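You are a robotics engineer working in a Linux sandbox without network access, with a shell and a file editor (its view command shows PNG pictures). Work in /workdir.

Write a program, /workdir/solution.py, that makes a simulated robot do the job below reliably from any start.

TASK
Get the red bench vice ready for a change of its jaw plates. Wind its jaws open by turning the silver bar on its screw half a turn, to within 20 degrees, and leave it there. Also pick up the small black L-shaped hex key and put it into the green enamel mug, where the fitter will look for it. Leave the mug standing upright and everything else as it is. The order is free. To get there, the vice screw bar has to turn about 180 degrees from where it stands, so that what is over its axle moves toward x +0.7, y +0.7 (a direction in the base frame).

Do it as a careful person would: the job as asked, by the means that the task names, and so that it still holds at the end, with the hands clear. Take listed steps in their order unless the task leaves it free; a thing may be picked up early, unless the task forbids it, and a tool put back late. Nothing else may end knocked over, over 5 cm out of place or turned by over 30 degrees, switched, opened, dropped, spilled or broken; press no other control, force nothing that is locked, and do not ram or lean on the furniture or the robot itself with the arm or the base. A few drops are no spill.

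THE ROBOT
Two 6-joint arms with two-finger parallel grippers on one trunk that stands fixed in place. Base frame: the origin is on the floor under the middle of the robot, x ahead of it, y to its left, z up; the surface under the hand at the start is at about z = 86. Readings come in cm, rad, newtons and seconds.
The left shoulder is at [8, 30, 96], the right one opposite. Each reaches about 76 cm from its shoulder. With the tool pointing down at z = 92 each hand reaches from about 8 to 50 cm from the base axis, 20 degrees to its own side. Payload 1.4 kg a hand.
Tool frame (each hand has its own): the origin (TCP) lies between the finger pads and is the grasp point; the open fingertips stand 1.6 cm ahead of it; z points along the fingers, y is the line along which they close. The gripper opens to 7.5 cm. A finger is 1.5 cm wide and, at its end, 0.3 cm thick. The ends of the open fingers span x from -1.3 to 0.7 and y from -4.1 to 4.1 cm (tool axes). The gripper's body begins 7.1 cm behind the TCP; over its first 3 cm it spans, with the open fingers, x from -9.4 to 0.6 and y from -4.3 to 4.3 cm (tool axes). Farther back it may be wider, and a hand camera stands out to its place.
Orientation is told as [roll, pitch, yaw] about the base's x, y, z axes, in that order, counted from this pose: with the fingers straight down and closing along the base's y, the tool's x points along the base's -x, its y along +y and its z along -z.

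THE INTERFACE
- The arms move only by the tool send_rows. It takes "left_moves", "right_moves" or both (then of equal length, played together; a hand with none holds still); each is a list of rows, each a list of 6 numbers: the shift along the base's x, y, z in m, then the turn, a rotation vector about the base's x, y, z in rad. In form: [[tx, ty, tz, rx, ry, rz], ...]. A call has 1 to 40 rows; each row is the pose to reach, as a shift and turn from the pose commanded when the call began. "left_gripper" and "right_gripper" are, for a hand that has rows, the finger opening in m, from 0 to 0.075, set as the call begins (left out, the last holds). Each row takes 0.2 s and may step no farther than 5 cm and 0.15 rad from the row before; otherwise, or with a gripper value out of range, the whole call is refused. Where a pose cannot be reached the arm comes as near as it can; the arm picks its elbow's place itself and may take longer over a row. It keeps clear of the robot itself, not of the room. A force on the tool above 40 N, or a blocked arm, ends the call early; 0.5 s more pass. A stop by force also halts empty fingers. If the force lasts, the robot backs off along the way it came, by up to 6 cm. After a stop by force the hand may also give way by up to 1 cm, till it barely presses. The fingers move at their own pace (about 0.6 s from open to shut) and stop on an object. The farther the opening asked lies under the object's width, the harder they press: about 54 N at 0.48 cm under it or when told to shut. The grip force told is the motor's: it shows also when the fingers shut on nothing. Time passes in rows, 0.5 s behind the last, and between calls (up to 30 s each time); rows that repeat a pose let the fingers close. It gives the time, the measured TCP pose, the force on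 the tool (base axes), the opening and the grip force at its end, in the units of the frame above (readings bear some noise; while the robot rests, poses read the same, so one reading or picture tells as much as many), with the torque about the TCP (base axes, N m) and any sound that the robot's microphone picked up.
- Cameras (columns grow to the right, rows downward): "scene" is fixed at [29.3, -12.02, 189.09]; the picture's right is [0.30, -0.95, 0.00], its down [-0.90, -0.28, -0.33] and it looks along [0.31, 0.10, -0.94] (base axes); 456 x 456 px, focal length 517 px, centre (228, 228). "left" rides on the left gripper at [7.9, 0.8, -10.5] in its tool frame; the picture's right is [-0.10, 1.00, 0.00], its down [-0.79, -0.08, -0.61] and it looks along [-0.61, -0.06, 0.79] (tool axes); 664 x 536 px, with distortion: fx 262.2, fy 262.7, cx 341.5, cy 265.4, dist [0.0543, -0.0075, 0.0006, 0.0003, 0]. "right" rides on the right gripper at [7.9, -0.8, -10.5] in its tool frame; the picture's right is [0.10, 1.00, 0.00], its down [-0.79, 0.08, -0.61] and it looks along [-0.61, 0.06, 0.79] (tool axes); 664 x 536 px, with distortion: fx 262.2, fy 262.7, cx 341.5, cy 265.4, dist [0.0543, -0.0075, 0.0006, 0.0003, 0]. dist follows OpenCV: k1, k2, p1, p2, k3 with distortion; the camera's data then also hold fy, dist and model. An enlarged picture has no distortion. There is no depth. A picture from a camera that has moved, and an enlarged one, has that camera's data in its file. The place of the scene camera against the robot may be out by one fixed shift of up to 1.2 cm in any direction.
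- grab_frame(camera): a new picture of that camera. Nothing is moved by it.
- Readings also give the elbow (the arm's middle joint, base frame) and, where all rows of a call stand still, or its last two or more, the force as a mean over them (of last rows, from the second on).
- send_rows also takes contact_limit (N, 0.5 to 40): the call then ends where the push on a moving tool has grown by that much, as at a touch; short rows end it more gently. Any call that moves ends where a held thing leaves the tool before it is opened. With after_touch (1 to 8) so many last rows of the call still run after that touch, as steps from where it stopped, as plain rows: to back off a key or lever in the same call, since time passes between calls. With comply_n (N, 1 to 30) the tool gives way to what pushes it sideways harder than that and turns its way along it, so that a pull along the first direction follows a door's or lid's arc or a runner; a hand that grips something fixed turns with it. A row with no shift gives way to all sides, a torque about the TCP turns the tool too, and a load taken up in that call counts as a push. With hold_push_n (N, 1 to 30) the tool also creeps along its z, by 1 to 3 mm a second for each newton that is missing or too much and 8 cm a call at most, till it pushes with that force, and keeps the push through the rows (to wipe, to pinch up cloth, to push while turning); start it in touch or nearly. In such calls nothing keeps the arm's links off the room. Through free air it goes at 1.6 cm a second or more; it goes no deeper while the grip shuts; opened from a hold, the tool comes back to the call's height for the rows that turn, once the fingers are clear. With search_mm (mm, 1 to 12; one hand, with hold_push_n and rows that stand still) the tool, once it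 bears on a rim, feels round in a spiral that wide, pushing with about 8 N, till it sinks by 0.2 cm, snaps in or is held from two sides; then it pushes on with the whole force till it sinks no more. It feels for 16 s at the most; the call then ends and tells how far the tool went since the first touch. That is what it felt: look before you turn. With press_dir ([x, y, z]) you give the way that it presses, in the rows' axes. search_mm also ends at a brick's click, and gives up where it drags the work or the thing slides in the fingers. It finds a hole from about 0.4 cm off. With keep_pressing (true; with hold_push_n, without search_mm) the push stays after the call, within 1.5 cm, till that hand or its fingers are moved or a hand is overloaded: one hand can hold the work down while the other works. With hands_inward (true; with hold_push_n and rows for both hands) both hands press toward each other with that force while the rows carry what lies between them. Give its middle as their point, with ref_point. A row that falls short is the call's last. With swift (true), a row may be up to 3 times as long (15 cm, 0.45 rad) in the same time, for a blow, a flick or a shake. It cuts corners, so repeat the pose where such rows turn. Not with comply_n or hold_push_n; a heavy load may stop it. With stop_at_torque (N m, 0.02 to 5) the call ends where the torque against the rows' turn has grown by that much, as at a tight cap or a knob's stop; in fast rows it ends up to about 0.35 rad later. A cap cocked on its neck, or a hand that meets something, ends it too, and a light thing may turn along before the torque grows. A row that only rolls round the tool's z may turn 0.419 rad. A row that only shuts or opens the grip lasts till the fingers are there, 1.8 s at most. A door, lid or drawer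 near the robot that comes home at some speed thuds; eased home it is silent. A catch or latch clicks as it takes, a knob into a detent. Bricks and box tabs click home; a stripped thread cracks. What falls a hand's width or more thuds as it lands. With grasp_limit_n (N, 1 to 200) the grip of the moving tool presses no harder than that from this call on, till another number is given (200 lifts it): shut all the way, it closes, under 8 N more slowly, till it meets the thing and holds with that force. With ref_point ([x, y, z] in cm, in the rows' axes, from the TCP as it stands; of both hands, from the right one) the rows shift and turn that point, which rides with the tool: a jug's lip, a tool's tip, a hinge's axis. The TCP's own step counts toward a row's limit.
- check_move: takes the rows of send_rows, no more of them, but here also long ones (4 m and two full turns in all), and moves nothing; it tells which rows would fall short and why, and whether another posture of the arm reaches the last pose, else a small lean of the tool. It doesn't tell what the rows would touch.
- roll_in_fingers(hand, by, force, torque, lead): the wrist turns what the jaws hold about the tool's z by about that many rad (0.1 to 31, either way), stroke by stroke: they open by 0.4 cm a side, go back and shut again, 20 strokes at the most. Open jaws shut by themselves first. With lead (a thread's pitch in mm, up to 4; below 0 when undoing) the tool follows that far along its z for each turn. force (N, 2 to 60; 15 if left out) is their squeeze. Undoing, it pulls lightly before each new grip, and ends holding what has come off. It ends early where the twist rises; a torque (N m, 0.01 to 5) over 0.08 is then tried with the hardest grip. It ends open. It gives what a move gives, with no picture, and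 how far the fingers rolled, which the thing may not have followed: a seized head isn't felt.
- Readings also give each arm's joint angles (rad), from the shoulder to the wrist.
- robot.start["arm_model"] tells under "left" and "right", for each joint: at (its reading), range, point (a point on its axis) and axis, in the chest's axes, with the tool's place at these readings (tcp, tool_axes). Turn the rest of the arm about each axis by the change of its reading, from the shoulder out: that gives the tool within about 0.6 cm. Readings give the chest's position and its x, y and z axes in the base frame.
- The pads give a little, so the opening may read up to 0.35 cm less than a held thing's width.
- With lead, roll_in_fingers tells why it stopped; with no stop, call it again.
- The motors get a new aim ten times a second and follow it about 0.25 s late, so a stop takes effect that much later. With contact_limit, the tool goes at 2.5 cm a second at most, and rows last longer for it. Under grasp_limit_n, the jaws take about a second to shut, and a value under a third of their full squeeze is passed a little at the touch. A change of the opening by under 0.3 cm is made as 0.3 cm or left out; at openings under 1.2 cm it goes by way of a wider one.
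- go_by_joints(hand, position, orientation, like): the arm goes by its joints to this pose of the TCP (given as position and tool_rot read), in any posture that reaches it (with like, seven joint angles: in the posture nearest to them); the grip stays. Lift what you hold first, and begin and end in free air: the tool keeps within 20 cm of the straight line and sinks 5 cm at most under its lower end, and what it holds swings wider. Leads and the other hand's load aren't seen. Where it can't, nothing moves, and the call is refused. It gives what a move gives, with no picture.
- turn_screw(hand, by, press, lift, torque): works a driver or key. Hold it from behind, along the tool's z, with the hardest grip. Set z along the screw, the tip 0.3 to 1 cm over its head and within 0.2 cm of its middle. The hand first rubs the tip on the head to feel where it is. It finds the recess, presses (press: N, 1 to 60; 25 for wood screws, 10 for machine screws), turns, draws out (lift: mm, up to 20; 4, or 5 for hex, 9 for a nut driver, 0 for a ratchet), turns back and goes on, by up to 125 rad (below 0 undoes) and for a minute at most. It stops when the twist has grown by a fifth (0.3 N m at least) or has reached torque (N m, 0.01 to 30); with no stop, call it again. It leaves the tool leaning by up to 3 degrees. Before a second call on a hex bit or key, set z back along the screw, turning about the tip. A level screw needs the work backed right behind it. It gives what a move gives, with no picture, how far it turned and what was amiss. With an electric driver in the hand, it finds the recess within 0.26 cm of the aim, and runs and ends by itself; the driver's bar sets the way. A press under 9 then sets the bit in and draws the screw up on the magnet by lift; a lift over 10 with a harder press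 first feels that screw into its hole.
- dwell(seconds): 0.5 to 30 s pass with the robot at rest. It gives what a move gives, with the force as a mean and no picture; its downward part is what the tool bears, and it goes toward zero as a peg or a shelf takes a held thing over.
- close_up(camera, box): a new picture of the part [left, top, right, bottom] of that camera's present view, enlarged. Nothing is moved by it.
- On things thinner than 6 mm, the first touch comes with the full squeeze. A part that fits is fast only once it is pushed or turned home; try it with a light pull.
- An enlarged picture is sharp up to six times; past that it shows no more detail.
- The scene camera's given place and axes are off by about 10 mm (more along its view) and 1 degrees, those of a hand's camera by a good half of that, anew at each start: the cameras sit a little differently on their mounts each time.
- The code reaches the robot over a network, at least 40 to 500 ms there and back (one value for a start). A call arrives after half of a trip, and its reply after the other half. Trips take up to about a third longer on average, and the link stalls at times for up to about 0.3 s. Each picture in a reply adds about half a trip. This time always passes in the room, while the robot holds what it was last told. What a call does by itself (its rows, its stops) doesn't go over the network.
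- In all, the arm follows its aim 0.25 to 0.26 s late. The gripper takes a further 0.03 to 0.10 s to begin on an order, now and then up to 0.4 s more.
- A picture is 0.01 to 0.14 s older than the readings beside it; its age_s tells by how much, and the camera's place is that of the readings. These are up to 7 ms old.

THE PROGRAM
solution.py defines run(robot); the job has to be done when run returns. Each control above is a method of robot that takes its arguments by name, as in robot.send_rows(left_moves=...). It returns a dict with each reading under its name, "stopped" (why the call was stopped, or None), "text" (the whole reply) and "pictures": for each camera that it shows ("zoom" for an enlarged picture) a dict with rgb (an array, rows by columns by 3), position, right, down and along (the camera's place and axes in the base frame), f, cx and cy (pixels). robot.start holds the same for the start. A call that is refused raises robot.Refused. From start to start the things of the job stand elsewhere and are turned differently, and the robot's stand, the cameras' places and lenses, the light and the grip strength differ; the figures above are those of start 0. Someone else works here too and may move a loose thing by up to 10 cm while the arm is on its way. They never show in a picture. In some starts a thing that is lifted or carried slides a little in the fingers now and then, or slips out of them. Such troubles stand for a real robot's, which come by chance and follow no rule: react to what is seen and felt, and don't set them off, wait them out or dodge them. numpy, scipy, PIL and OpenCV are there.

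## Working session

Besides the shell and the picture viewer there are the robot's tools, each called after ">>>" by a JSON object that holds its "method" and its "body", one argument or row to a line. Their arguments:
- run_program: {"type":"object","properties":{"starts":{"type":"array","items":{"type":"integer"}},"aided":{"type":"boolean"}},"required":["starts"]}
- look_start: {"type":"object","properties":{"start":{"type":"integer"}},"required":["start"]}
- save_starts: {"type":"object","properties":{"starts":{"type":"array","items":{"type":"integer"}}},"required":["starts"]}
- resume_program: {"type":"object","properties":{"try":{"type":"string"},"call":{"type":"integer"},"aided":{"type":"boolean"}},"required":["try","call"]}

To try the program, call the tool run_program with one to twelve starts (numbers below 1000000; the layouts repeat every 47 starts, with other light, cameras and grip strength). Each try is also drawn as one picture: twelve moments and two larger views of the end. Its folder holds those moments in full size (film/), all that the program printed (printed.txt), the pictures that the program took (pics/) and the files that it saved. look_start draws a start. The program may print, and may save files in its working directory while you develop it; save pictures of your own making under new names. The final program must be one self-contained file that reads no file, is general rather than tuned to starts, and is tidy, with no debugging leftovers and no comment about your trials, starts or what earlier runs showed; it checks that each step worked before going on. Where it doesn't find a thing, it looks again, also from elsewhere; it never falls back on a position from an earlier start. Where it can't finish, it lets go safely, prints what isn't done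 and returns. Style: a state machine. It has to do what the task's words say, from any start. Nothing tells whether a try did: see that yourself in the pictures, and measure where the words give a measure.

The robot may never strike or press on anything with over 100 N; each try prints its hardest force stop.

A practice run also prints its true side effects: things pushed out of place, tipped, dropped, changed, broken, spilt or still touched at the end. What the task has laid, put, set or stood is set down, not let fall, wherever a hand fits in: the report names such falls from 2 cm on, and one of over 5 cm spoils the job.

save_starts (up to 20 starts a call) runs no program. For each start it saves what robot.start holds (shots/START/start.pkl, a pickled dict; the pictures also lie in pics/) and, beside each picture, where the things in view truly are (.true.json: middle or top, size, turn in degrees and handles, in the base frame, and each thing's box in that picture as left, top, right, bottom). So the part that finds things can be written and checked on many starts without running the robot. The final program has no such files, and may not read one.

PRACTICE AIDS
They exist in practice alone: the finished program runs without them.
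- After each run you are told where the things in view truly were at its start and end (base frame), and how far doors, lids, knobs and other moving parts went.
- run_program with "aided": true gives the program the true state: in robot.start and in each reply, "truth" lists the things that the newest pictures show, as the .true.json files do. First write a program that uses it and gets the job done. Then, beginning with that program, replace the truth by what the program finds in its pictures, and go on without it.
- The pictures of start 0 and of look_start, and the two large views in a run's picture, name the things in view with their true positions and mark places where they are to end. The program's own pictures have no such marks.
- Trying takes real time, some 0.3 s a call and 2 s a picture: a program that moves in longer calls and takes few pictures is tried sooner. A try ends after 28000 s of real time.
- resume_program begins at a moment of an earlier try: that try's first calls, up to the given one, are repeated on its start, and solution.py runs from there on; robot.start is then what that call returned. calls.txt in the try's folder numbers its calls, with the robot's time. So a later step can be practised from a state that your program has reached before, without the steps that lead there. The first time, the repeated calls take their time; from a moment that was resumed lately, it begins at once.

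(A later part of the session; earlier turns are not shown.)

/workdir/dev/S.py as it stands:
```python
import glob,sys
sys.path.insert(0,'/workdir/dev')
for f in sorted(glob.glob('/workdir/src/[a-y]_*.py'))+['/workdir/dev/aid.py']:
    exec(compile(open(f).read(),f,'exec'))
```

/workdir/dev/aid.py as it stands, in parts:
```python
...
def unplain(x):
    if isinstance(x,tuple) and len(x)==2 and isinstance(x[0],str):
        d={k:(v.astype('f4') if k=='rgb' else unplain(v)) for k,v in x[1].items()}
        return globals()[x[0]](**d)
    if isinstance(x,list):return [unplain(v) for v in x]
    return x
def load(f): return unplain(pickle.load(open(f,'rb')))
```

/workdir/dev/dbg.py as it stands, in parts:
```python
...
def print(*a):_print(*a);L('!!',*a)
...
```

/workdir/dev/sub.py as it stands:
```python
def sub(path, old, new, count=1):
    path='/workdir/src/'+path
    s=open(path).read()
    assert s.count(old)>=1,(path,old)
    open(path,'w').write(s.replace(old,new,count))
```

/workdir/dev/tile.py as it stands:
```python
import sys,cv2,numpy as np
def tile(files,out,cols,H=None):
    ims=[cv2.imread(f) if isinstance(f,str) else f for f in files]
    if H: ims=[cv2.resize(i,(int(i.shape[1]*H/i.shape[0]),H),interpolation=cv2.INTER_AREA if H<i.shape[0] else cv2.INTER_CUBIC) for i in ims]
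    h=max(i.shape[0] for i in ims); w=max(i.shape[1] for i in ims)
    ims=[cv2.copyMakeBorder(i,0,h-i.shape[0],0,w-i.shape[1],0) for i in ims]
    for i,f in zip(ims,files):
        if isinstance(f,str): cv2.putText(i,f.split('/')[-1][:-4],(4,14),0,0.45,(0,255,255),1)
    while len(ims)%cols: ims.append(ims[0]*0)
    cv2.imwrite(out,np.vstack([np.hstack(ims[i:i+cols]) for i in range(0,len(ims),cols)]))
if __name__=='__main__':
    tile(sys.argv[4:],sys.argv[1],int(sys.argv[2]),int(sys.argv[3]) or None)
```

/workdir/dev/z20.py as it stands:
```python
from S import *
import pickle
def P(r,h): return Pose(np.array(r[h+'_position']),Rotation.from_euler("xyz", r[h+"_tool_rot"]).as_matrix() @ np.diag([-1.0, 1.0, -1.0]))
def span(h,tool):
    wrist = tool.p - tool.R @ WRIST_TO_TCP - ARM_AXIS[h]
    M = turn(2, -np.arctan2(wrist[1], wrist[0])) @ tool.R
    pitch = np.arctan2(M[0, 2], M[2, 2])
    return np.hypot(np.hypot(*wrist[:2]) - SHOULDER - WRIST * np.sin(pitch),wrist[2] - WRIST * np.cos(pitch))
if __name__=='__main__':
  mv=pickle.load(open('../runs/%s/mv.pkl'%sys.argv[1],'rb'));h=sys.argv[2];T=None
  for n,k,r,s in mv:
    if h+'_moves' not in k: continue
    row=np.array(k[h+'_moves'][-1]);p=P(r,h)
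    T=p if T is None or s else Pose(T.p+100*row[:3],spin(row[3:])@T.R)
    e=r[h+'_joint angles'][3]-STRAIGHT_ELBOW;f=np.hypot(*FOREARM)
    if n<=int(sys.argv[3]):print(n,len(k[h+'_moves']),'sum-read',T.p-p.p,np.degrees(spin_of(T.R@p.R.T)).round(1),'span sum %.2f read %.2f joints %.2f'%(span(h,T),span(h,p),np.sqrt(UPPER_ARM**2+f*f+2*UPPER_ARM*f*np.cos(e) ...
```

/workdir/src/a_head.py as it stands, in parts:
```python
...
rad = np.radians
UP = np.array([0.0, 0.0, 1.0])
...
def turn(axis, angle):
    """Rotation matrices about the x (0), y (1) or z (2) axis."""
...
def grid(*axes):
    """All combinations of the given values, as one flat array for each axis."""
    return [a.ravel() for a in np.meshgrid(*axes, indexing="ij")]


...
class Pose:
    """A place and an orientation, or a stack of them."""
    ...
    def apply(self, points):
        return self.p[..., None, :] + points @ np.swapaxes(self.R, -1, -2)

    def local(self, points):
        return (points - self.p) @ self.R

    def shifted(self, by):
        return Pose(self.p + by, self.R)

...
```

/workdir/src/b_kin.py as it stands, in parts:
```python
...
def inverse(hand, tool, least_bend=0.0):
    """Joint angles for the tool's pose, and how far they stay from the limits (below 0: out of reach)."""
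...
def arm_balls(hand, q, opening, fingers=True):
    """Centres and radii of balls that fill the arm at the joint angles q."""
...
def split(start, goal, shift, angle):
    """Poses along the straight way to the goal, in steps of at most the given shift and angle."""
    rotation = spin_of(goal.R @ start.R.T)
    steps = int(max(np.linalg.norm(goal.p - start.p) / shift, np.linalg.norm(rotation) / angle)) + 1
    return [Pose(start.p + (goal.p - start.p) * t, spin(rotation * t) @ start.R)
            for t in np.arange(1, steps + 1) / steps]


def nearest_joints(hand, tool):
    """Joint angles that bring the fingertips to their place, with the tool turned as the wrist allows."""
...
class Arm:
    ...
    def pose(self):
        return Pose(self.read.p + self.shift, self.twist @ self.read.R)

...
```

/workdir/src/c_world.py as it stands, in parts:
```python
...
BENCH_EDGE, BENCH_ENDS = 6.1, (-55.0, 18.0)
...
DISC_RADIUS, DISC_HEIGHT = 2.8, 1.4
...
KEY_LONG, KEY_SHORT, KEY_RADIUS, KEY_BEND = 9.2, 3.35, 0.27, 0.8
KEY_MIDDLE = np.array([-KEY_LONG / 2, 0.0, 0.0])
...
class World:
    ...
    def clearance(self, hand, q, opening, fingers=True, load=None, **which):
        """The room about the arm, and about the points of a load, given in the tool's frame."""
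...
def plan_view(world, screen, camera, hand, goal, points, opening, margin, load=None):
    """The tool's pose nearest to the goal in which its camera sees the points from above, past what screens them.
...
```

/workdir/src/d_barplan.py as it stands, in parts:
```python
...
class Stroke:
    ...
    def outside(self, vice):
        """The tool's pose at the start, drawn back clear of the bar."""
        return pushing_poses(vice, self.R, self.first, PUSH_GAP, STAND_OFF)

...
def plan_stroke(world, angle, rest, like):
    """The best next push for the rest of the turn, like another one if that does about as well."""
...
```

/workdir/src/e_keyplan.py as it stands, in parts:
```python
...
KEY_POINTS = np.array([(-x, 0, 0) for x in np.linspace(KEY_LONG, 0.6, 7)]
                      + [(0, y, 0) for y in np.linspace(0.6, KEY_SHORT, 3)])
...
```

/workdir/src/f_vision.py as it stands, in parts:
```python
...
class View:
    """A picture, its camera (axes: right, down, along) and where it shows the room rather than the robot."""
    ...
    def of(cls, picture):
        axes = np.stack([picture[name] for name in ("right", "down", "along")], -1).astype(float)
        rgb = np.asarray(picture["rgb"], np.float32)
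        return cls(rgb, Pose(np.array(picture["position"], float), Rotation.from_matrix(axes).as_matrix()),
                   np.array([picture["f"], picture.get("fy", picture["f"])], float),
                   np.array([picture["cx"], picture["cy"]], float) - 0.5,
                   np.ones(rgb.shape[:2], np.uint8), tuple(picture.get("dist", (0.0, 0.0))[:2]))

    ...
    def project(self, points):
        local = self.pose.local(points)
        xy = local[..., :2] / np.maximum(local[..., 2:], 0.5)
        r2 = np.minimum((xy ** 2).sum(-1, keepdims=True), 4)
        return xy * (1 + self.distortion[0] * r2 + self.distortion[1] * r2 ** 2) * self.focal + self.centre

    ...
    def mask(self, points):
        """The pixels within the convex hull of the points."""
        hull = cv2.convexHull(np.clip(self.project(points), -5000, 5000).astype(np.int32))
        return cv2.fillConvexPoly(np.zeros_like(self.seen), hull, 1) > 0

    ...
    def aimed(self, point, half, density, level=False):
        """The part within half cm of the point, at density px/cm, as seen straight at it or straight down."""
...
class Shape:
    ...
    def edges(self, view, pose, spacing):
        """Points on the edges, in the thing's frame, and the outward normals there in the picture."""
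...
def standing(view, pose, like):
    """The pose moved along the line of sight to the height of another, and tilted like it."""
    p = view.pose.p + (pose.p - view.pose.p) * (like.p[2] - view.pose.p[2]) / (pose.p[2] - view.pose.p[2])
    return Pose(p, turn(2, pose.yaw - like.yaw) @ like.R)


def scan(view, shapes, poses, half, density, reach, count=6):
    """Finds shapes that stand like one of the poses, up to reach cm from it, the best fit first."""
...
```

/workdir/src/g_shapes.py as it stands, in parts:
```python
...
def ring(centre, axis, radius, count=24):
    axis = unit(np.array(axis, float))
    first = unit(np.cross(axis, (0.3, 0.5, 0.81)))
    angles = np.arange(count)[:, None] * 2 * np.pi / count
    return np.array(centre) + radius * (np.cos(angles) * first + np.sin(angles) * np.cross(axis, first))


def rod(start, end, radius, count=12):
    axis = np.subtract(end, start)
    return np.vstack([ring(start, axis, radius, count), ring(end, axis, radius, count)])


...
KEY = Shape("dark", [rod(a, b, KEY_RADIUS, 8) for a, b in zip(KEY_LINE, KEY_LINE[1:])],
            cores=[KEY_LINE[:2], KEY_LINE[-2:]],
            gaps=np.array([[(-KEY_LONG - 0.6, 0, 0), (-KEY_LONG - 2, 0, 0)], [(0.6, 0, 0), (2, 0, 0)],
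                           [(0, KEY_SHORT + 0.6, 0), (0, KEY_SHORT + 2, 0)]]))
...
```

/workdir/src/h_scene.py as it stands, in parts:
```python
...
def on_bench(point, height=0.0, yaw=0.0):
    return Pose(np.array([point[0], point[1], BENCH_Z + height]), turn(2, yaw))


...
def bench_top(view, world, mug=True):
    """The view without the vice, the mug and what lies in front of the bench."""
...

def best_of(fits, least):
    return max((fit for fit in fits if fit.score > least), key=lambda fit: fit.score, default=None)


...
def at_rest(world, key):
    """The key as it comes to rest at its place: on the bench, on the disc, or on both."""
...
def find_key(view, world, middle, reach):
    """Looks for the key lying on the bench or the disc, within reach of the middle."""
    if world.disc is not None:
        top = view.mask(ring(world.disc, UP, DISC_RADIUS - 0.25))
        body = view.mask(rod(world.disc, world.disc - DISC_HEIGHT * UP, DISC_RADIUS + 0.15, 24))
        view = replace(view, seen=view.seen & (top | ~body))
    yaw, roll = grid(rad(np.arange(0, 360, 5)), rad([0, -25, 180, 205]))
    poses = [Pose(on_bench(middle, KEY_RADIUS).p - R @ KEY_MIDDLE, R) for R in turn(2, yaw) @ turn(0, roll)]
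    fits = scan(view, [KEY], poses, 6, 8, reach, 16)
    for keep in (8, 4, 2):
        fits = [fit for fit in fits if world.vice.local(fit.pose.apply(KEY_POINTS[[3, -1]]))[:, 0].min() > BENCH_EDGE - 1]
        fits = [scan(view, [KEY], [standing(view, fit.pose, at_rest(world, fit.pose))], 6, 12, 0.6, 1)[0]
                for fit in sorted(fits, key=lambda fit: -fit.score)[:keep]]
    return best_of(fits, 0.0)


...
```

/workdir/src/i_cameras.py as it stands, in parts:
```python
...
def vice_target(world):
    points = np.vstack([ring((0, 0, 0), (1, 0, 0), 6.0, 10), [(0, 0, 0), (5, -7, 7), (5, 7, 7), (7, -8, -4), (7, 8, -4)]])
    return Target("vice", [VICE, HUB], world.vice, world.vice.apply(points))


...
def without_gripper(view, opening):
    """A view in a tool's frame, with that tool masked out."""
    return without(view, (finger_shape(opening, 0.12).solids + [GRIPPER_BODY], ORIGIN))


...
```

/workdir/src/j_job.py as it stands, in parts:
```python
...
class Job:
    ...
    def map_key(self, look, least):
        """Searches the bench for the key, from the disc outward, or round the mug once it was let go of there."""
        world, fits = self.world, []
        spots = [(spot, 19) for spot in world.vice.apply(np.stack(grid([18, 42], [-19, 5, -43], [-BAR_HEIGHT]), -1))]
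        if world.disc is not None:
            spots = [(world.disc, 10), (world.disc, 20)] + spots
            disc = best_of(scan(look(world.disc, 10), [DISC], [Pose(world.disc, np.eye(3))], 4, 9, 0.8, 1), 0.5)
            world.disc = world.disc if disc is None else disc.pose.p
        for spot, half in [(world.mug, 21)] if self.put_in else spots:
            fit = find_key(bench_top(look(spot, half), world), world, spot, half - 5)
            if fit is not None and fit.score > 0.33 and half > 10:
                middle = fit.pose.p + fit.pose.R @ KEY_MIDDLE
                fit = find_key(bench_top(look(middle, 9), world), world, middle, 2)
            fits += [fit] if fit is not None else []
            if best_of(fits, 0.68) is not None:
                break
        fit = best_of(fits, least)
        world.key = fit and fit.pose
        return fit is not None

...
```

```bash
cd /workdir && python3 dev/tile.py dev/t.png 3 420 runs/047_start154/o004.jpg runs/047_start154/o022.jpg runs/047_start154/o023.jpg; cat src/f_vision.py; grep -n "KEY" src/g_shapes.py
```

```text
# ------------------------------------------------------------------ fitting outlines to pictures

DIRECTIONS = 24


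@dataclass
class View:
    """A picture, its camera (axes: right, down, along) and where it shows the room rather than the robot."""
    rgb: np.ndarray
    pose: Pose
    focal: np.ndarray
    centre: np.ndarray
    seen: np.ndarray
    distortion: tuple = (0.0, 0.0)

    @classmethod
    def of(cls, picture):
        axes = np.stack([picture[name] for name in ("right", "down", "along")], -1).astype(float)
        rgb = np.asarray(picture["rgb"], np.float32)
        return cls(rgb, Pose(np.array(picture["position"], float), Rotation.from_matrix(axes).as_matrix()),
                   np.array([picture["f"], picture.get("fy", picture["f"])], float),
                   np.array([picture["cx"], picture["cy"]], float) - 0.5,
                   np.ones(rgb.shape[:2], np.uint8), tuple(picture.get("dist", (0.0, 0.0))[:2]))

    @property
    def size(self):
        return np.array(self.seen.shape[::-1])

    def project(self, points):
        local = self.pose.local(points)
        xy = local[..., :2] / np.maximum(local[..., 2:], 0.5)
        r2 = np.minimum((xy ** 2).sum(-1, keepdims=True), 4)
        return xy * (1 + self.distortion[0] * r2 + self.distortion[1] * r2 ** 2) * self.focal + self.centre

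    def ray(self, pixels):
        xy = (pixels - self.centre) / self.focal
        return np.concatenate([xy, np.ones_like(xy[..., :1])], -1) @ self.pose.R.T

    def at_level(self, pixels, z):
        ray = self.ray(np.asarray(pixels, float))
        return self.pose.p + ray * (z - self.pose.p[2]) / ray[..., 2:]

    def shows(self, pixels):
        x, y = np.moveaxis(np.clip(np.round(pixels), -1, self.size).astype(int) + 1, -1, 0)
        return np.pad(self.seen, 1)[y, x] > 0

    def mask(self, points):
        """The pixels within the convex hull of the points."""
        hull = cv2.convexHull(np.clip(self.project(points), -5000, 5000).astype(np.int32))
        return cv2.fillConvexPoly(np.zeros_like(self.seen), hull, 1) > 0

    def hide(self, points):
        self.seen[self.mask(points)] = 0

    def aimed(self, point, half, density, level=False):
        """The part within half cm of the point, at density px/cm, as seen straight at it or straight down."""
        along = -UP if level else unit(point - self.pose.p)
        right = unit(np.cross(self.pose.R[:, 1], along))
        pose = Pose(self.pose.p, np.stack([right, np.cross(along, right), along], -1))
        local, side = pose.local(point), int(2 * half * density)
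        view = View(None, pose, np.full(2, density * local[2]), side / 2 - density * local[:2], None)
        pixels = np.stack(np.meshgrid(np.arange(side), np.arange(side)), -1)
        source = self.project(pose.p + 50 * view.ray(pixels)).astype(np.float32)
        shrink = np.linalg.norm(source[side // 2, side // 2 + 1] - source[side // 2, side // 2])
        rgb = cv2.GaussianBlur(self.rgb, (0, 0), 0.4 * shrink) if shrink > 1.3 else self.rgb
        view.rgb = cv2.remap(rgb, source, None, cv2.INTER_LINEAR, borderMode=cv2.BORDER_REPLICATE)
        view.seen = cv2.remap(self.seen, source, None, cv2.INTER_NEAREST)
        return view


def redness(rgb):
    return np.clip(((rgb[..., 0] - rgb[..., 1:].max(-1)) / (rgb[..., 0] + 12) - 0.2) / 0.35, 0, 1)


def greenness(rgb):
    return np.clip(((rgb[..., 1] - rgb[..., ::2].max(-1)) / (rgb[..., 1] + 12) - 0.04) / 0.25, 0, 1)


def gradients(view, cue, blur):
    """Gradients (x + iy, by channel) that point out of a thing with this cue, in units of a faint edge."""
    if cue == "any":
        image, faint = np.log(view.rgb + 12), 0.14
    elif cue == "dark":
        image, faint = np.log(view.rgb.mean(-1) + 12), 0.1
    else:
        image, faint = -(redness if cue == "red" else greenness)(view.rgb), 0.2
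    image = cv2.GaussianBlur(image, (0, 0), blur).reshape(*view.seen.shape, -1)
    dy, dx = np.gradient(image, axis=(0, 1))
    return ((dx + 1j * dy) * (2.5 * np.hypot(blur, 0.8) / faint) * view.seen[..., None]).astype(np.complex64)


def agreement(gradient, normal, cue):
    """How well gradients fit an edge with the given normal (x + iy): near 1 for a clear edge, 0 by chance."""
    along = gradient * np.conj(normal)
    power = (np.abs(gradient) ** 2).mean(-1)
    twice = (along ** 2).real.mean(-1) / (power + 1)
    signed = {"any": 0.0, "dark": 0.3}.get(cue, 0.5)
    return (1 - signed) * twice + signed * along.real.mean(-1) / np.sqrt(power + 1)


@dataclass
class Shape:
    """What shows of a thing: the outline of some convex solids, and some closed curves."""
    cue: str
    solids: list
    curves: list = ()
    covers: list = ()       # solids that only hide a part of the outline
    cores: list = ()        # the axes of thin dark rods, as pairs of points
    gaps: list = ()         # where those rods must not go on
    weight: float = 1.0

    @property
    def first_part(self):
        return [*self.solids, *self.curves][0]

    def placed(self, pose):
        return replace(self, **{name: [pose.apply(points) for points in getattr(self, name)]
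                                for name in ("solids", "curves", "covers", "cores", "gaps")})

    def edges(self, view, pose, spacing):
        """Points on the edges, in the thing's frame, and the outward normals there in the picture."""
        covered = np.zeros(view.seen.shape, np.uint8)
        loops = []
        for solid in [*self.solids, *self.covers]:
            pixels = view.project(pose.apply(solid))
            hull = cv2.convexHull(pixels.astype(np.float32), returnPoints=False)[:, 0]
            cv2.fillConvexPoly(covered, (np.clip(pixels[hull], -2000, 2000) * 8).astype(np.int32), 1, shift=3)
            loops.append((solid[hull], pixels[hull], True))
        loops[len(self.solids):] = [(curve, view.project(pose.apply(curve)), False) for curve in self.curves]
        points, normals = [], []
        for corners, pixels, outline in loops:
            step = (np.roll(pixels, -1, 0) - pixels) @ (1, 1j)
            reached = np.r_[0, np.cumsum(np.abs(step))]
            marks = np.arange(spacing / 2, min(reached[-1], 600 * spacing), spacing)
            i = np.searchsorted(reached, marks) - 1
            part = ((marks - reached[i]) / np.abs(step[i]))[:, None]
            point, normal = corners[i] * (1 - part) + np.roll(corners, -1, 0)[i] * part, -1j * step[i] / np.abs(step[i])
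            outside = view.project(pose.apply(point)) + 1.8 * np.stack([normal.real, normal.imag], -1)
            keep = ~(replace(view, seen=covered).shows(outside) & outline)
            points.append(point[keep])
            normals.append(normal[keep])
        return np.vstack(points), np.concatenate(normals)


@dataclass
class Fit:
    pose: Pose
    quality: np.ndarray     # for each shape: how clearly the edges in view show
    share: np.ndarray       # for each shape: how much of it is in view
    score: float


def search(view, shapes, poses, reach, count, play=0):
    """Shifts each of the poses by up to reach px across the view; returns the best few distinct results.

    The later shapes may lie up to play px off their place by the first.
    """
    normals = np.exp(2j * np.pi * np.arange(DIRECTIONS) / DIRECTIONS)
    margin, window, maps = reach + 30, 2 * reach + 1, {}
    for cue in {shape.cue for shape in shapes}:
        gradient = gradients(view, cue, 0.9)
        maps[cue] = [np.pad(agreement(gradient, n, cue).astype(np.float32), 2 * margin) for n in normals]
    found = []
    for pose in poses:
        total = np.zeros((window, window), np.float32)
        for shape in shapes:
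            points, normal = shape.edges(view, pose, 4.0)
            pixels = np.clip(np.round(view.project(pose.apply(points))), -margin, view.size + margin - 1).astype(int)
            part = np.zeros_like(total)
            for (x, y), i in zip(pixels + 2 * margin - reach, np.round(np.angle(normal) / (2 * np.pi) * DIRECTIONS)):
                part += maps[shape.cue][int(i)][y:y + window, x:x + window]
            if play and shape is not shapes[0]:
                part = cv2.dilate(part, np.ones((2 * play + 1, 2 * play + 1)))
            total += part * shape.weight / max(len(points), 1)
        middle = pose.apply(points).mean(0) if len(points) else pose.p
        for _ in range(3):
            _, value, _, (x, y) = cv2.minMaxLoc(total)
            shift = view.pose.R[:, :2] @ (np.array([x, y]) - reach) * view.pose.local(middle)[2] / view.focal[0]
            found.append((value, pose.shifted(shift), view.project(pose.apply(shapes[0].first_part[[0, -1]]) + shift)))
            cv2.circle(total, (x, y), 4, -1.0, -1)
    best = []
    for value, pose, marks in sorted(found, key=lambda item: -item[0]):
        if len(best) < count and all(np.abs(marks - other).max() > 3 for _, other in best):
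            best.append((pose, marks))
    return [pose for pose, _ in best]


@dataclass
class Prior:
    """An expected pose, and how far the thing may be shifted along and turned about the axes of a frame."""
    pose: Pose
    frame: Pose
    spread: np.ndarray
    play: float = 1e-3      # how far its later shapes may be shifted along the frame's x and y, against the first

    def offset(self, pose):
        R = pose.R @ self.pose.R.T
        shift = pose.p + R @ (self.frame.p - self.pose.p) - self.frame.p
        return np.r_[shift @ self.frame.R, spin_of(R) @ self.frame.R]

    def moved(self, offset, loose=False):
        R, shift = spin(self.frame.R @ offset[3:6]), offset[:3] + (np.r_[offset[6:], 0] if loose else 0)
        return Pose(self.frame.p + self.frame.R @ shift + R @ (self.pose.p - self.frame.p), R @ self.pose.R)

    def samples(self, count):
        draws = np.random.default_rng(0).uniform(-1.6, 1.6, (count, 6)) * self.spread
        return [self.pose] + [self.moved(draw) for draw in draws]


def edge_profiles(view, gradient, shape, pose, offsets):
    """The shape's edge points that are in view, their normals, and the gradients along those normals."""
    points, normal = shape.edges(view, pose, 3.0)
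    pixels = view.project(pose.apply(points))
    shown = view.shows(pixels)
    points, normal = points[shown], normal[shown, None]
    at = (pixels[shown] @ (1, 1j))[:, None] + normal * offsets
    profile = np.stack([ndimage.map_coordinates(channel, [at.imag, at.real], order=1)
                        for channel in np.moveaxis(gradient, -1, 0)], -1)
    return points, normal, profile, shown.mean() if len(shown) else 0.0


def thinness(view, core, hidden):
    """How clearly a thin rod stands out from like-coloured ground on both its sides, up to 1."""
    points = np.linspace(*core, 24)
    across = unit(np.cross(core[1] - core[0], points - view.pose.p))
    pixels = view.project(points + across * np.r_[-0.48, 0.48, np.linspace(-0.27, 0.27, 7)][:, None, None])
    rgb = ndimage.uniform_filter1d(cv2.remap(view.rgb, pixels.astype(np.float32), None, cv2.INTER_LINEAR), 4, axis=1)
    light = np.log(rgb.mean(-1) + 12)
    contrast = np.maximum(light[:2].min(0) - light[2:].min(0), light[2:].max(0) - light[:2].max(0))
    unlike = np.ptp(np.log((rgb[0] + 12) / (rgb[1] + 12)), axis=-1)
    clear = np.clip((contrast - 0.06) / 0.22, -0.3, 1) - np.clip(3 * unlike - 0.6, 0, 1)
    return np.where(view.shows(pixels).all(0), clear, hidden).mean()


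def refine(view, shapes, prior, pose):
    """Draws the shapes' edges onto the nearest edges in the view."""
    gradient = {cue: gradients(view, cue, 0.8) for cue in {shape.cue for shape in shapes}}
    offset, spread = np.r_[prior.offset(pose), 0, 0], np.r_[prior.spread, prior.play, prior.play]
    for reach in (5, 4, 3, 2.5, 2, 1.5, 1.5):
        offsets = np.arange(-reach - 1, reach + 1.1, 0.5)
        A, b = np.diag(spread ** -2.0), -offset / spread ** 2
        for shape in shapes:
            poses = [prior.moved(offset + 1e-4 * row, shape is not shapes[0]) for row in np.eye(9, 8)]
            points, normal, profile, _ = edge_profiles(view, gradient[shape.cue], shape, poses[-1], offsets)
            if len(points) == 0:
                continue
            slope = (profile * np.conj(normal[..., None])).real
            slope = np.linalg.norm(slope, axis=-1) if shape.cue == "any" else slope[..., 0]
            clear = np.maximum(agreement(profile, normal[..., None], shape.cue), 0)
            peak = (slope[:, 1:-1] >= slope[:, :-2]) & (slope[:, 1:-1] > slope[:, 2:])
            merit = (clear * np.abs(slope) ** 0.3 * np.exp(-(offsets / reach) ** 2))[:, 1:-1] * peak
            rows, i = np.arange(len(points)), merit.argmax(1) + 1
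            before, top, after = slope[rows, i - 1], slope[rows, i], slope[rows, i + 1]
            miss = offsets[i] + np.clip(0.25 * (after - before) / np.maximum(2 * top - before - after, 1e-6), -0.3, 0.3)
            weight = clear[rows, i] * peak[rows, i - 1] / (1 + (2 * miss / reach) ** 2) * shape.weight * 25 / max(len(points), 40)
            pixels = np.array([view.project(p.apply(points)) @ (1, 1j) for p in poses])
            J = ((pixels[:-1] - pixels[-1]) * np.conj(normal[:, 0])).real / 1e-4
            A += (J * weight) @ J.T
            b += J @ (weight * miss)
        offset = offset + np.linalg.solve(A, b)
    quality, share = np.zeros((2, len(shapes)))
    for i, shape in enumerate(shapes):
        pose = prior.moved(offset, i > 0)
        _, normal, profile, share[i] = edge_profiles(view, gradient[shape.cue], shape, pose, np.array([-3, 3, -0.8, 0, 0.8]))
        if share[i]:
            slope = np.linalg.norm((profile * np.conj(normal[..., None])).real, axis=-1) + 1e-3
            sharp = np.clip(1.4 * (1 - slope[:, :2].min(1) / slope[:, 2:].max(1)), 0, 1)
            quality[i] = (agreement(profile[:, 2:], normal[..., None], shape.cue).max(1) * sharp).mean()
        if shape.cores:
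            quality[i] = (quality[i] + np.mean([thinness(view, pose.apply(core), 0.4) for core in shape.cores])) / 2
            quality[i] -= 0.4 * max([thinness(view, pose.apply(gap), 0.0) - 0.3 for gap in shape.gaps] + [0.0])
    score = np.average(quality * np.sqrt(share), weights=[shape.weight for shape in shapes])
    return Fit(prior.moved(offset), quality, share, score - 0.006 * np.sum((offset / spread) ** 2))


def locate(view, shapes, prior, middle, half, density, reach, guesses=120):
    """Finds the shapes, which lie within half cm of the middle, up to reach cm from where they are expected."""
    along, poses = unit(middle - view.pose.p), []
    for pose in prior.samples(guesses):
        shift = pose.p + pose.R @ prior.pose.local(middle) - middle
        poses.append(pose.shifted(along * (shift @ along) - shift))
    coarse = view.aimed(middle, half + reach, density)
    starts = search(coarse, shapes, poses, int(reach * density), 10, int(1.3 * prior.play * density))
    fine = view.aimed(middle, half + reach, 1.8 * density)
    return max((refine(fine, shapes, prior, start) for start in starts), key=lambda fit: fit.score)


def standing(view, pose, like):
    """The pose moved along the line of sight to the height of another, and tilted like it."""
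    p = view.pose.p + (pose.p - view.pose.p) * (like.p[2] - view.pose.p[2]) / (pose.p[2] - view.pose.p[2])
    return Pose(p, turn(2, pose.yaw - like.yaw) @ like.R)


def scan(view, shapes, poses, half, density, reach, count=6):
    """Finds shapes that stand like one of the poses, up to reach cm from it, the best fit first."""
    middle = np.mean([pose.apply(shapes[0].first_part).mean(0) for pose in poses], 0)
    starts = search(view.aimed(middle, half + reach, density, True), shapes, poses, int(reach * density), count)
    fits = []
    for start in starts:
        fine = view.aimed(start.p, 2 * half, 1.5 * density, True)
        fit = refine(fine, shapes, Prior(start, Pose(start.p, np.eye(3)), np.r_[2, 2, 1.5, rad([1, 1, 10])]), start)
        fits.append(replace(fit, pose=standing(view, fit.pose, start)))
    return sorted(fits, key=lambda fit: -fit.score)


36:KEY_LINE = np.array([(-KEY_LONG, 0, 0), (-KEY_BEND, 0, 0), (-0.4, 0.11, 0), (-0.11, 0.4, 0), (0, KEY_BEND, 0), (0, KEY_SHORT, 0)])
37:KEY = Shape("dark", [rod(a, b, KEY_RADIUS, 8) for a, b in zip(KEY_LINE, KEY_LINE[1:])],
38:            cores=[KEY_LINE[:2], KEY_LINE[-2:]],
39:            gaps=np.array([[(-KEY_LONG - 0.6, 0, 0), (-KEY_LONG - 2, 0, 0)], [(0.6, 0, 0), (2, 0, 0)],
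40:                           [(0, KEY_SHORT + 0.6, 0), (0, KEY_SHORT + 2, 0)]]))
41:KEY_PIECE = Shape("dark", [rod((-2, 0, 0), (2, 0, 0), KEY_RADIUS, 8)], cores=[np.array([(-2.0, 0, 0), (2.0, 0, 0)])])
```

View /workdir/dev/t.png

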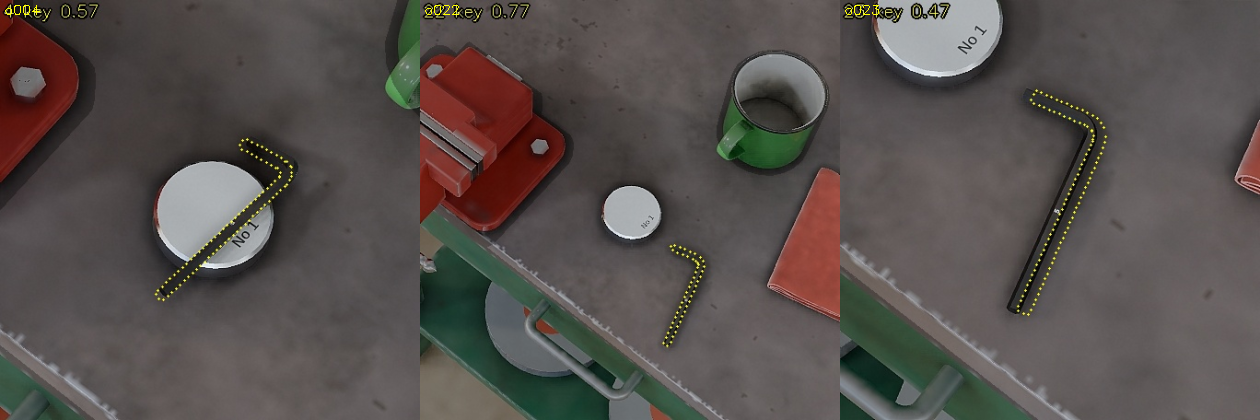

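```bash
cd /workdir/dev && cat aid.py | head -40; cat > z21.py <<'E'
from S import *
import pickle
from tile import tile
ims=[]
for n in (4,23):
    view,world,middle,reach=unplain(pickle.load(open('../runs/047_start154/o%03d.pkl'%n,'rb')))
    v=view.aimed(middle,6.5,36,True)
    ims.append(np.clip(v.rgb[...,::-1]*2,0,255).astype('u1'))
tile(ims,'t.png',2)
E
python3 z21.py; ls ../runs/*/o*.pkl | wc -l; df -h /workdir | tail -1
```

```text
import pickle
LOG=[]
def truth_key(k):
    K=turn(2,rad(k['yaw']));c=np.array(k['centre']);h=np.array(k['handles'][0]);d=K.T@(h-c)
    if d[0]>0:K=turn(2,rad(k['yaw']+180));d=K.T@(h-c)
    return Pose(h+K@[5.47,0,0],K@turn(0,np.arctan2(-d[2],-d[1]) if abs(d[2])>.15 else (0 if d[1]<0 else np.pi)))
def truth_world(T):
    T={t['name']:t for t in T};w=World()
    b=T['vice screw bar'];w.vice=Pose(np.array(b['centre']),turn(2,np.arctan2(-b['axis'][1],-b['axis'][0])))
    if 'mug' in T:
        w.mug=np.array(T['mug']['top'])-[0,0,.4];w.handle=rad(T['mug']['yaw'])
    if 'hardness sample' in T: w.disc=np.array(T['hardness sample']['centre'])+[0,0,.7]
    if 'hex key' in T:
        w.key=truth_key(T['hex key'])
    w.clutter=[(on_bench(w.vice.p+w.vice.R[:,0]*34.6),np.array([2,2,5.]))]
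    return w
def snap(robot,arm,cam,box=None,tag=''):
    r=robot.grab_frame(camera=cam) if box is None else robot.close_up(camera=cam,box=[int(b) for b in box])
    pic=r['pictures'][cam if box is None else 'zoom']
    LOG.append(dict(tag=tag,cam=cam,pic=pic,truth=r.get('truth'),tool=(arm.pose.p,arm.pose.R),opening=arm.opening,hand=arm.hand))
    pickle.dump(LOG,open('log.pkl','wb'))
    return r
def tr(r,n):
    return next((t for t in r.get('truth') or [] if t['name']==n),{})
def park(robot,arms):
    for a in arms.values():
        a.send([a.told.shifted(UP*10)]);a.sweep(np.linspace(a.q,PARKED,20))
np.set_printoptions(precision=2,suppress=True,linewidth=200)
MOVES=[]
_note=Arm.note
_send=Arm.send
def _logged(self,poses,opening=None,**o):
    before=(self.told.p,self.told.R);ok=_send(self,poses,opening,**o)
    MOVES.append(dict(hand=self.hand,before=before,told=(self.told.p,self.told.R),pose=(self.pose.p,self.pose.R),q=self.reply[self.hand+'_joint angles'],force=np.array(self.reply[self.hand+'_force']),ok=ok,n=len(poses),t=self.reply['t'],last=(poses[-2].p,poses[-2].R) if len(poses)>1 else before))
    pickle.dump(MOVES,open('moves.pkl','wb'))
    return ok
Arm.send=_logged
def px(pic,P):
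    d=np.array(P)-pic['position'];w=d@pic['along']
    return np.array([d@pic['right']/w*pic['f']+pic['cx'],d@pic['down']/w*pic['f']+pic['cy']])
4129
/dev/vda        252G  8.6G   73G  11% /
```

```bash
cd /workdir/dev && grep -n "def unplain" -A8 aid.py; python3 z21.py; cat k1.py | head -40
```

```text
62:def unplain(x):
63-    if isinstance(x,tuple) and len(x)==2 and isinstance(x[0],str):
64-        d={k:(v.astype('f4') if k=='rgb' else unplain(v)) for k,v in x[1].items()}
65-        return globals()[x[0]](**d)
66-    if isinstance(x,list):return [unplain(v) for v in x]
67-    return x
68-def load(f): return unplain(pickle.load(open(f,'rb')))
import sys;sys.path.insert(0,'dev')
from kin import *
import pickle
np.set_printoptions(precision=3,suppress=True)
for st in (0,1,25):
  s=pickle.load(open(f'shots/{st}/start.pkl','rb'))
  for h in ('left','right'):
    q=joints(h,s);p,R=pose(h,s);f=fk(h,q)
    print(f[0]-p,Rot.from_matrix(f[1]@R.T).as_rotvec(),ik(h,p,R)[0]-q)
```

View /workdir/dev/t.png

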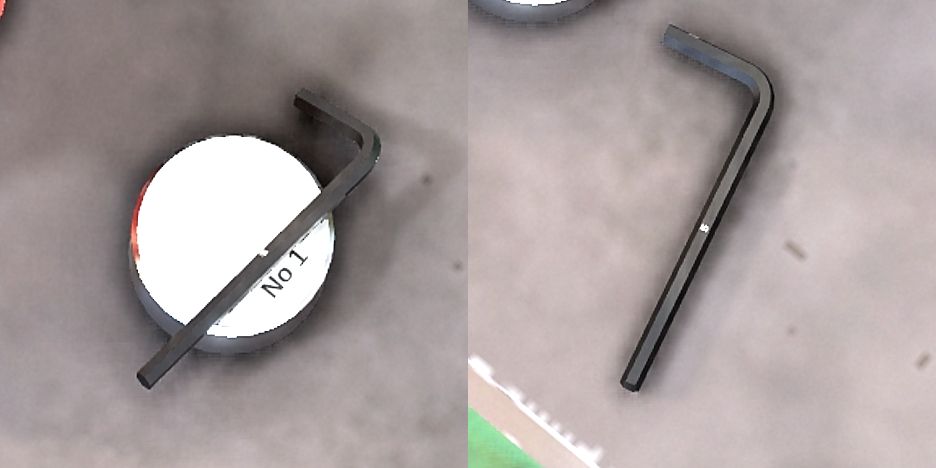

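```bash
cd /workdir/dev && cat > z22.py <<'E'
from S import *
import re,os,time
from multiprocessing import Pool
def variant(view, world, middle, reach, mode):
    if mode&2:
        k=int(round(0.3*view.focal[0]/np.linalg.norm(middle-view.pose.p)))|1
        view=replace(view,rgb=cv2.morphologyEx(view.rgb,cv2.MORPH_OPEN,cv2.getStructuringElement(cv2.MORPH_ELLIPSE,(k,k))))
    if world.disc is not None:
        top = view.mask(ring(world.disc, UP, DISC_RADIUS - 0.25))
        body = view.mask(rod(world.disc, world.disc - DISC_HEIGHT * UP, DISC_RADIUS + 0.15, 24))
        view = replace(view, seen=view.seen & (top | ~body))
    yaw, roll = grid(rad(np.arange(0, 360, 5)), rad([0, -25, 180, 205]))
    poses = [Pose(on_bench(middle, KEY_RADIUS).p - R @ KEY_MIDDLE, R) for R in turn(2, yaw) @ turn(0, roll)]
    fits = scan(view, [KEY], poses, 6, 8, reach, 16)
    for keep in (8, 4, 2):
        fits = [fit for fit in fits if world.vice.local(fit.pose.apply(KEY_POINTS[[3, -1]]))[:, 0].min() > BENCH_EDGE - 1]
        fits = [best_of([scan(view, [KEY], [standing(view, fit.pose, at_rest(world, fit.pose))], 6, 12, r, 1)[0] for r in ((0,.6) if mode&1 else (.6,))],-9)
                for fit in sorted(fits, key=lambda fit: -fit.score)[:keep]]
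    return best_of(fits, 0.0)
def job(a):
    cv2.setNumThreads(1)
    f,s,p=a;args=load(f);out=[]
    for m in (1,3):
        r=variant(*args,m);out.append((r.score,r.pose.p) if r else (0,np.zeros(3)))
    return f,s,p,out
if __name__=='__main__':
    L=[]
    for lg in sorted(glob.glob('../runs/0[34]*/log.txt')):
        if int(lg[8:11])<35: continue
        last=[]
        for m in re.finditer(r'findkey (\d+) (\d+) ([\d.]+) \[(.*?)\]',open(lg).read()):
            s=float(m[3]);p=np.array(m[4].split(),float)
            if int(m[2])<=5 and s>.3 and not any(np.linalg.norm(p-q)<1.2 for q in last):
                last.append(p);L.append((os.path.dirname(lg)+'/o%03d.pkl'%int(m[1]),s,p))
    print(len(L))
    R=Pool(2).map(job,L);pickle.dump(R,open('z22.pkl','wb'))
    for f,s,p,o in sorted(R,key=lambda r:r[1]):
        if s<.66 or min(x[0] for x in o)<.66: print(f[8:-4],'%.2f'%s,*['| %.2f %.1f'%(x[0],np.linalg.norm(x[1]-p)) for x in o])
    hi=[r for r in R if r[1]>.6];print(np.mean([[r[1]]+[x[0] for x in r[3]] for r in hi],0),np.sort([np.linalg.norm(r[3][1][1]-r[2]) for r in hi])[-8:])
E
OMP_NUM_THREADS=1 timeout 570 python3 z22.py
```

```text
126
046_start130/o029 0.31 | 0.31 0.0 | 0.33 0.0
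047_start153/o017 0.32 | 0.34 0.5 | 0.32 0.8
039_start129/o026 0.33 | 0.34 0.4 | 0.30 0.4
036_start121/o006 0.34 | 0.34 0.0 | 0.34 0.0
036_start121/o093 0.34 | 0.34 0.0 | 0.34 0.0
036_start121/o080 0.35 | 0.34 10.0 | 0.26 11.4
036_start117/o013 0.36 | 0.36 0.0 | 0.36 0.0
036_start117/o015 0.36 | 0.36 2.1 | 0.36 0.3
036_start121/o010 0.36 | 0.36 0.2 | 0.35 0.1
039_start132/o016 0.36 | 0.36 0.0 | 0.36 2.4
047_start151/o007 0.36 | 0.35 0.1 | 0.37 0.1
047_start153/o011 0.36 | 0.36 0.0 | 0.35 0.0
047_start154/o013 0.36 | 0.36 0.0 | 0.36 0.0
047_start154/o015 0.36 | 0.34 0.1 | 0.36 0.3
036_start121/o131 0.37 | 0.38 0.1 | 0.35 0.1
039_start132/o012 0.38 | 0.38 0.0 | 0.38 0.0
039_start133/o014 0.38 | 0.38 0.0 | 0.36 0.1
047_start154/o056 0.38 | 0.38 0.0 | 0.38 0.0
039_start111/o022 0.39 | 0.40 0.0 | 0.39 0.0
047_start149/o006 0.39 | 0.39 9.8 | 0.38 9.5
047_start149/o010 0.39 | 0.39 9.8 | 0.39 0.0
047_start154/o091 0.40 | 0.40 0.0 | 0.41 0.0
047_start154/o061 0.42 | 0.42 0.0 | 0.42 0.0
036_start121/o013 0.43 | 0.43 0.0 | 0.43 0.0
039_start132/o010 0.43 | 0.43 0.0 | 0.41 0.0
040_start140/o021 0.43 | 0.43 0.0 | 0.36 0.5
047_start149/o015 0.43 | 0.46 0.1 | 0.43 0.1
038_start121/o009 0.44 | 0.50 0.7 | 0.48 0.5
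039_start120/o011 0.44 | 0.44 1.4 | 0.51 1.2
047_start154/o021 0.45 | 0.45 0.0 | 0.41 0.5
036_start117/o011 0.46 | 0.46 0.0 | 0.45 0.0
038_start121/o028 0.46 | 0.50 1.1 | 0.51 0.9
036_start117/o024 0.47 | 0.53 0.4 | 0.46 0.0
039_start129/o020 0.47 | 0.47 0.0 | 0.43 0.4
039_start132/o014 0.47 | 0.47 0.0 | 0.47 0.0
039_start133/o012 0.48 | 0.49 0.0 | 0.48 0.0
039_start133/o021 0.48 | 0.48 0.0 | 0.61 10.2
047_start153/o021 0.48 | 0.48 0.0 | 0.48 0.1
047_start156/o021 0.49 | 0.49 0.0 | 0.32 0.4
039_start133/o016 0.50 | 0.51 0.4 | 0.51 0.3
047_start154/o011 0.50 | 0.50 0.0 | 0.33 0.6
038_start121/o020 0.55 | 0.55 0.1 | 0.57 1.0
047_start154/o004 0.57 | 0.57 0.0 | 0.58 0.1
047_start155/o009 0.58 | 0.58 0.0 | 0.53 0.3
047_start152/o011 0.59 | 0.59 0.0 | 0.67 0.3
047_start155/o011 0.59 | 0.94 0.5 | 0.96 0.5
036_start117/o004 0.63 | 0.66 0.4 | 0.67 0.6
039_start132/o004 0.64 | 0.72 0.3 | 0.74 0.6
047_start160/o004 0.64 | 0.68 0.4 | 0.73 0.6
047_start149/o004 0.65 | 0.65 0.0 | 0.67 0.5
040_start145/o004 0.68 | 0.68 0.0 | 0.66 0.0
046_start145/o004 0.68 | 0.68 0.0 | 0.65 0.0
040_start138/o004 0.69 | 0.74 0.3 | 0.65 0.0
[0.78 0.8  0.8 ] [0.54 0.54 0.55 0.55 0.55 0.56 0.57 0.62]
```

```bash
cd /workdir/dev && cat > z23.py <<'E'
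from z22 import *
from tile import tile
ims=[]
for f in ['047_start154/o023','047_start154/o037','039_start133/o021','036_start117/o024','047_start155/o009','047_start152/o011','038_start121/o020','047_start156/o021']:
    args=load('../runs/%s.pkl'%f);r=[variant(*args,m) for m in (1,3)];print(f,['%.2f'%x.score for x in r])
    v=args[0].aimed(r[1].pose.p+r[1].pose.R@KEY_MIDDLE,8,17,True);im=np.ascontiguousarray(np.clip(v.rgb[...,::-1]*1.5,0,255).astype('u1'))
    for x,c in zip(r,((255,0,255),(0,255,255))):
        for u,w in v.project(x.pose.apply(KEY.edges(v,x.pose,8)[0])):cv2.circle(im,(int(u+.5),int(w+.5)),0,c,-1)
    ims.append(im)
tile(ims,'t.png',4)
E
python3 z23.py
```

```text
047_start154/o023 ['0.65', '0.71']
047_start154/o037 ['0.64', '0.73']
039_start133/o021 ['0.48', '0.61']
036_start117/o024 ['0.53', '0.46']
047_start155/o009 ['0.58', '0.53']
047_start152/o011 ['0.59', '0.67']
038_start121/o020 ['0.55', '0.57']
047_start156/o021 ['0.49', '0.32']
```

View /workdir/dev/t.png

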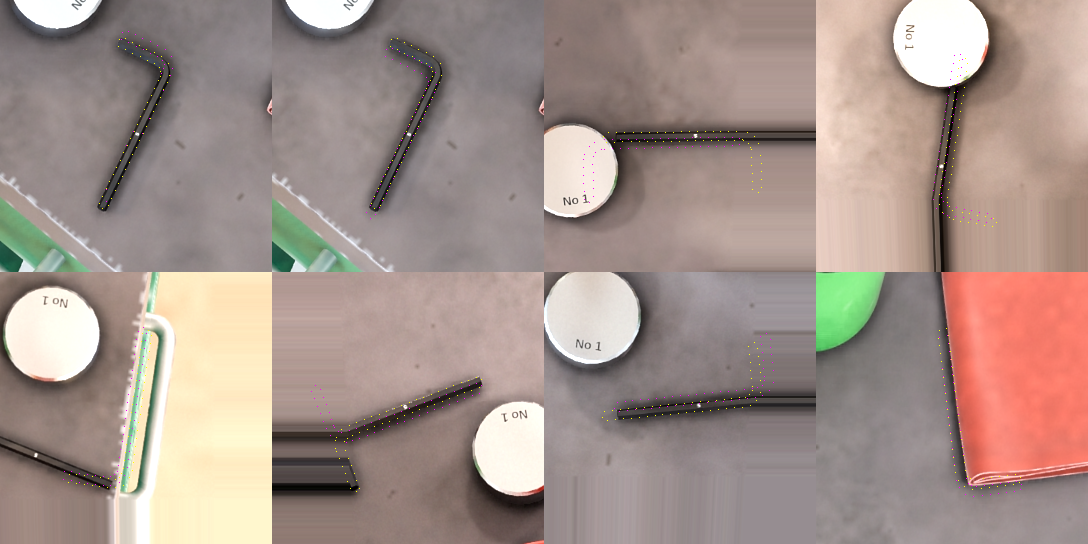

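```bash
cd /workdir/dev && python3 - <<'E'
from sub import sub
sub('h_scene.py','''    """Looks for the key lying on the bench or the disc, within reach of the middle."""
''','''    """Looks for the key lying on the bench or the disc, within reach of the middle."""
    facet = round(0.3 * view.focal[0] / np.linalg.norm(middle - view.pose.p)) | 1
    brush = cv2.getStructuringElement(cv2.MORPH_ELLIPSE, (facet, facet))
    view = replace(view, rgb=cv2.morphologyEx(view.rgb, cv2.MORPH_OPEN, brush))     # dims a facet that shines
''')
sub('h_scene.py','''        fits = [scan(view, [KEY], [standing(view, fit.pose, at_rest(world, fit.pose))], 6, 12, 0.6, 1)[0]
                for fit in sorted(fits, key=lambda fit: -fit.score)[:keep]]
''','''        fits = sorted(fits, key=lambda fit: -fit.score)[:keep]
        poses = [standing(view, fit.pose, at_rest(world, fit.pose)) for fit in fits]
        fits = [best_of([scan(view, [KEY], [pose], 6, 12, shift, 1)[0] for shift in (0.0, 0.6)]) for pose in poses]
''')
sub('h_scene.py','def best_of(fits, least):','def best_of(fits, least=-np.inf):')
sub('j_job.py','''            if fit is not None and fit.score > 0.33 and half > 10:
                middle = fit.pose.p + fit.pose.R @ KEY_MIDDLE
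                fit = find_key(bench_top(look(middle, 9), world), world, middle, 2)
''','''            if fit is not None and fit.score > 0.33:
                middle = fit.pose.p + fit.pose.R @ KEY_MIDDLE
                if half > 10 or np.linalg.norm(middle - spot) > 3:
                    fit = find_key(bench_top(look(middle, 9), world), world, middle, 2)
''')
E
cat > z24.py <<'E'
from S import *
from z20 import P
r='../runs/047_start149/'
w=load(r+'world092.pkl');mv=pickle.load(open(r+'mv.pkl','rb'))
for n,k,rep,s in mv:
    if n>=84:
        q=inverse('left',P(rep,'left'))[0];print(n,list(k)[0],P(rep,'left').p,q,inverse('right',P(rep,'right'))[0],'room %.1f'%w.clearance('left',q,0.))
rep=[m for m in mv if m[0]==93][0][2]
q0=inverse('left',P(rep,'left'))[0];qo=inverse('right',P(rep,'right'))[0]
s0=plan_stroke(w,rad(-1.5),rad(180),None);s=plan_stroke(w,rad(73),rad(105),s0);print(s0.hand,np.degrees(s0.first),s.hand,np.degrees(s.first),s.R[:,2])
st=pickle.load(open('../shots/0/start.pkl','rb'))
v=View.of(st['pictures']['left']);cam=without_gripper(replace(v,pose=P(st,'left').inverse()@v.pose),0.)
t=vice_target(w);pose=plan_view(w,None,cam,'left',s.outside(w.vice),t.points,0.,2.)
shift=np.array([-1.23,.42,2.39]);q1=nearest_joints('left',pose.shifted(-shift));print(q0,q1,pose.p)
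qs=np.linspace(q0,q1,21);print(w.clearance('left',qs,0.));print(replace(w,other_arm=arm_balls('right',qo,1.5)).clearance('left',qs,0.))
E
python3 z24.py
```

```text
85 left_moves [48.88 -9.91 92.63] [-0.67  0.61  1.93 -0.76  0.12 -0.64] [-0.   -0.2   1.91  1.36  0.01 -0.  ] room 1.7
86 left_moves [49.14 -9.88 92.36] [-0.67  0.62  1.92 -0.77  0.12 -0.64] [-0.   -0.2   1.91  1.36  0.01 -0.  ] room 1.6
87 left_moves [ 53.13 -13.75  91.65] [-0.68  0.81  1.62 -0.66  0.11 -0.65] [-0.   -0.2   1.91  1.36  0.01 -0.  ] room -0.4
88 left_moves [ 53.07 -14.52  86.79] [-0.69  0.95  1.62 -0.86  0.09 -0.65] [-0.   -0.2   1.91  1.36  0.01 -0.  ] room -0.6
89 left_moves [ 51.61 -16.12  84.07] [-0.75  1.02  1.61 -0.9   0.01 -0.66] [-0.   -0.2   1.91  1.36  0.01 -0.  ] room -0.6
90 left_moves [ 50.95 -16.78  83.53] [-0.77  1.03  1.61 -0.9  -0.02 -0.66] [-0.   -0.2   1.91  1.36  0.01 -0.  ] room -0.6
91 left_moves [ 51.13 -15.55  82.58] [-0.73  1.03  1.62 -0.87  0.06 -0.66] [-0.   -0.2   1.91  1.36  0.01  0.  ] room -0.6
92 left_moves [ 48.17 -11.06  85.1 ] [-0.7   0.83  1.93 -1.    0.09 -0.65] [-0.   -0.2   1.91  1.36  0.01  0.  ] room 1.4
93 right_moves [ 48.11 -11.01  85.07] [-0.7   0.83  1.93 -1.    0.09 -0.65] [-0.39 -0.2   1.92  1.36  0.01  0.01] room 1.5
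94 left_moves [24.92 29.77 99.94] [-0.01 -0.2   1.92  1.36  0.01  0.  ] [-0.39 -0.2   1.92  1.36  0.01  0.01] room 12.9
95 right_moves [24.9  29.84 99.95] [-0.   -0.2   1.92  1.36  0.01  0.  ] [-0.01 -0.2   1.92  1.36 -0.   -0.01] room 12.8
left 178.5 left 73.0 [ 0.71 -0.69 -0.17]
[-0.7   0.83  1.93 -1.    0.09 -0.65] [-1.07  0.62  1.42  0.25 -0.27  0.85] [ 38.74 -15.94  97.05]
[1.51 1.17 0.88 0.65 0.48 0.36 0.29 0.28 0.31 0.38 0.5  0.66 0.87 1.11 1.39 1.71 2.06 2.44 2.86 3.31 3.78]
[1.51 1.17 0.88 0.65 0.48 0.36 0.29 0.28 0.31 0.38 0.5  0.66 0.87 1.11 1.39 1.71 2.06 2.44 2.86 3.31 3.78]
```

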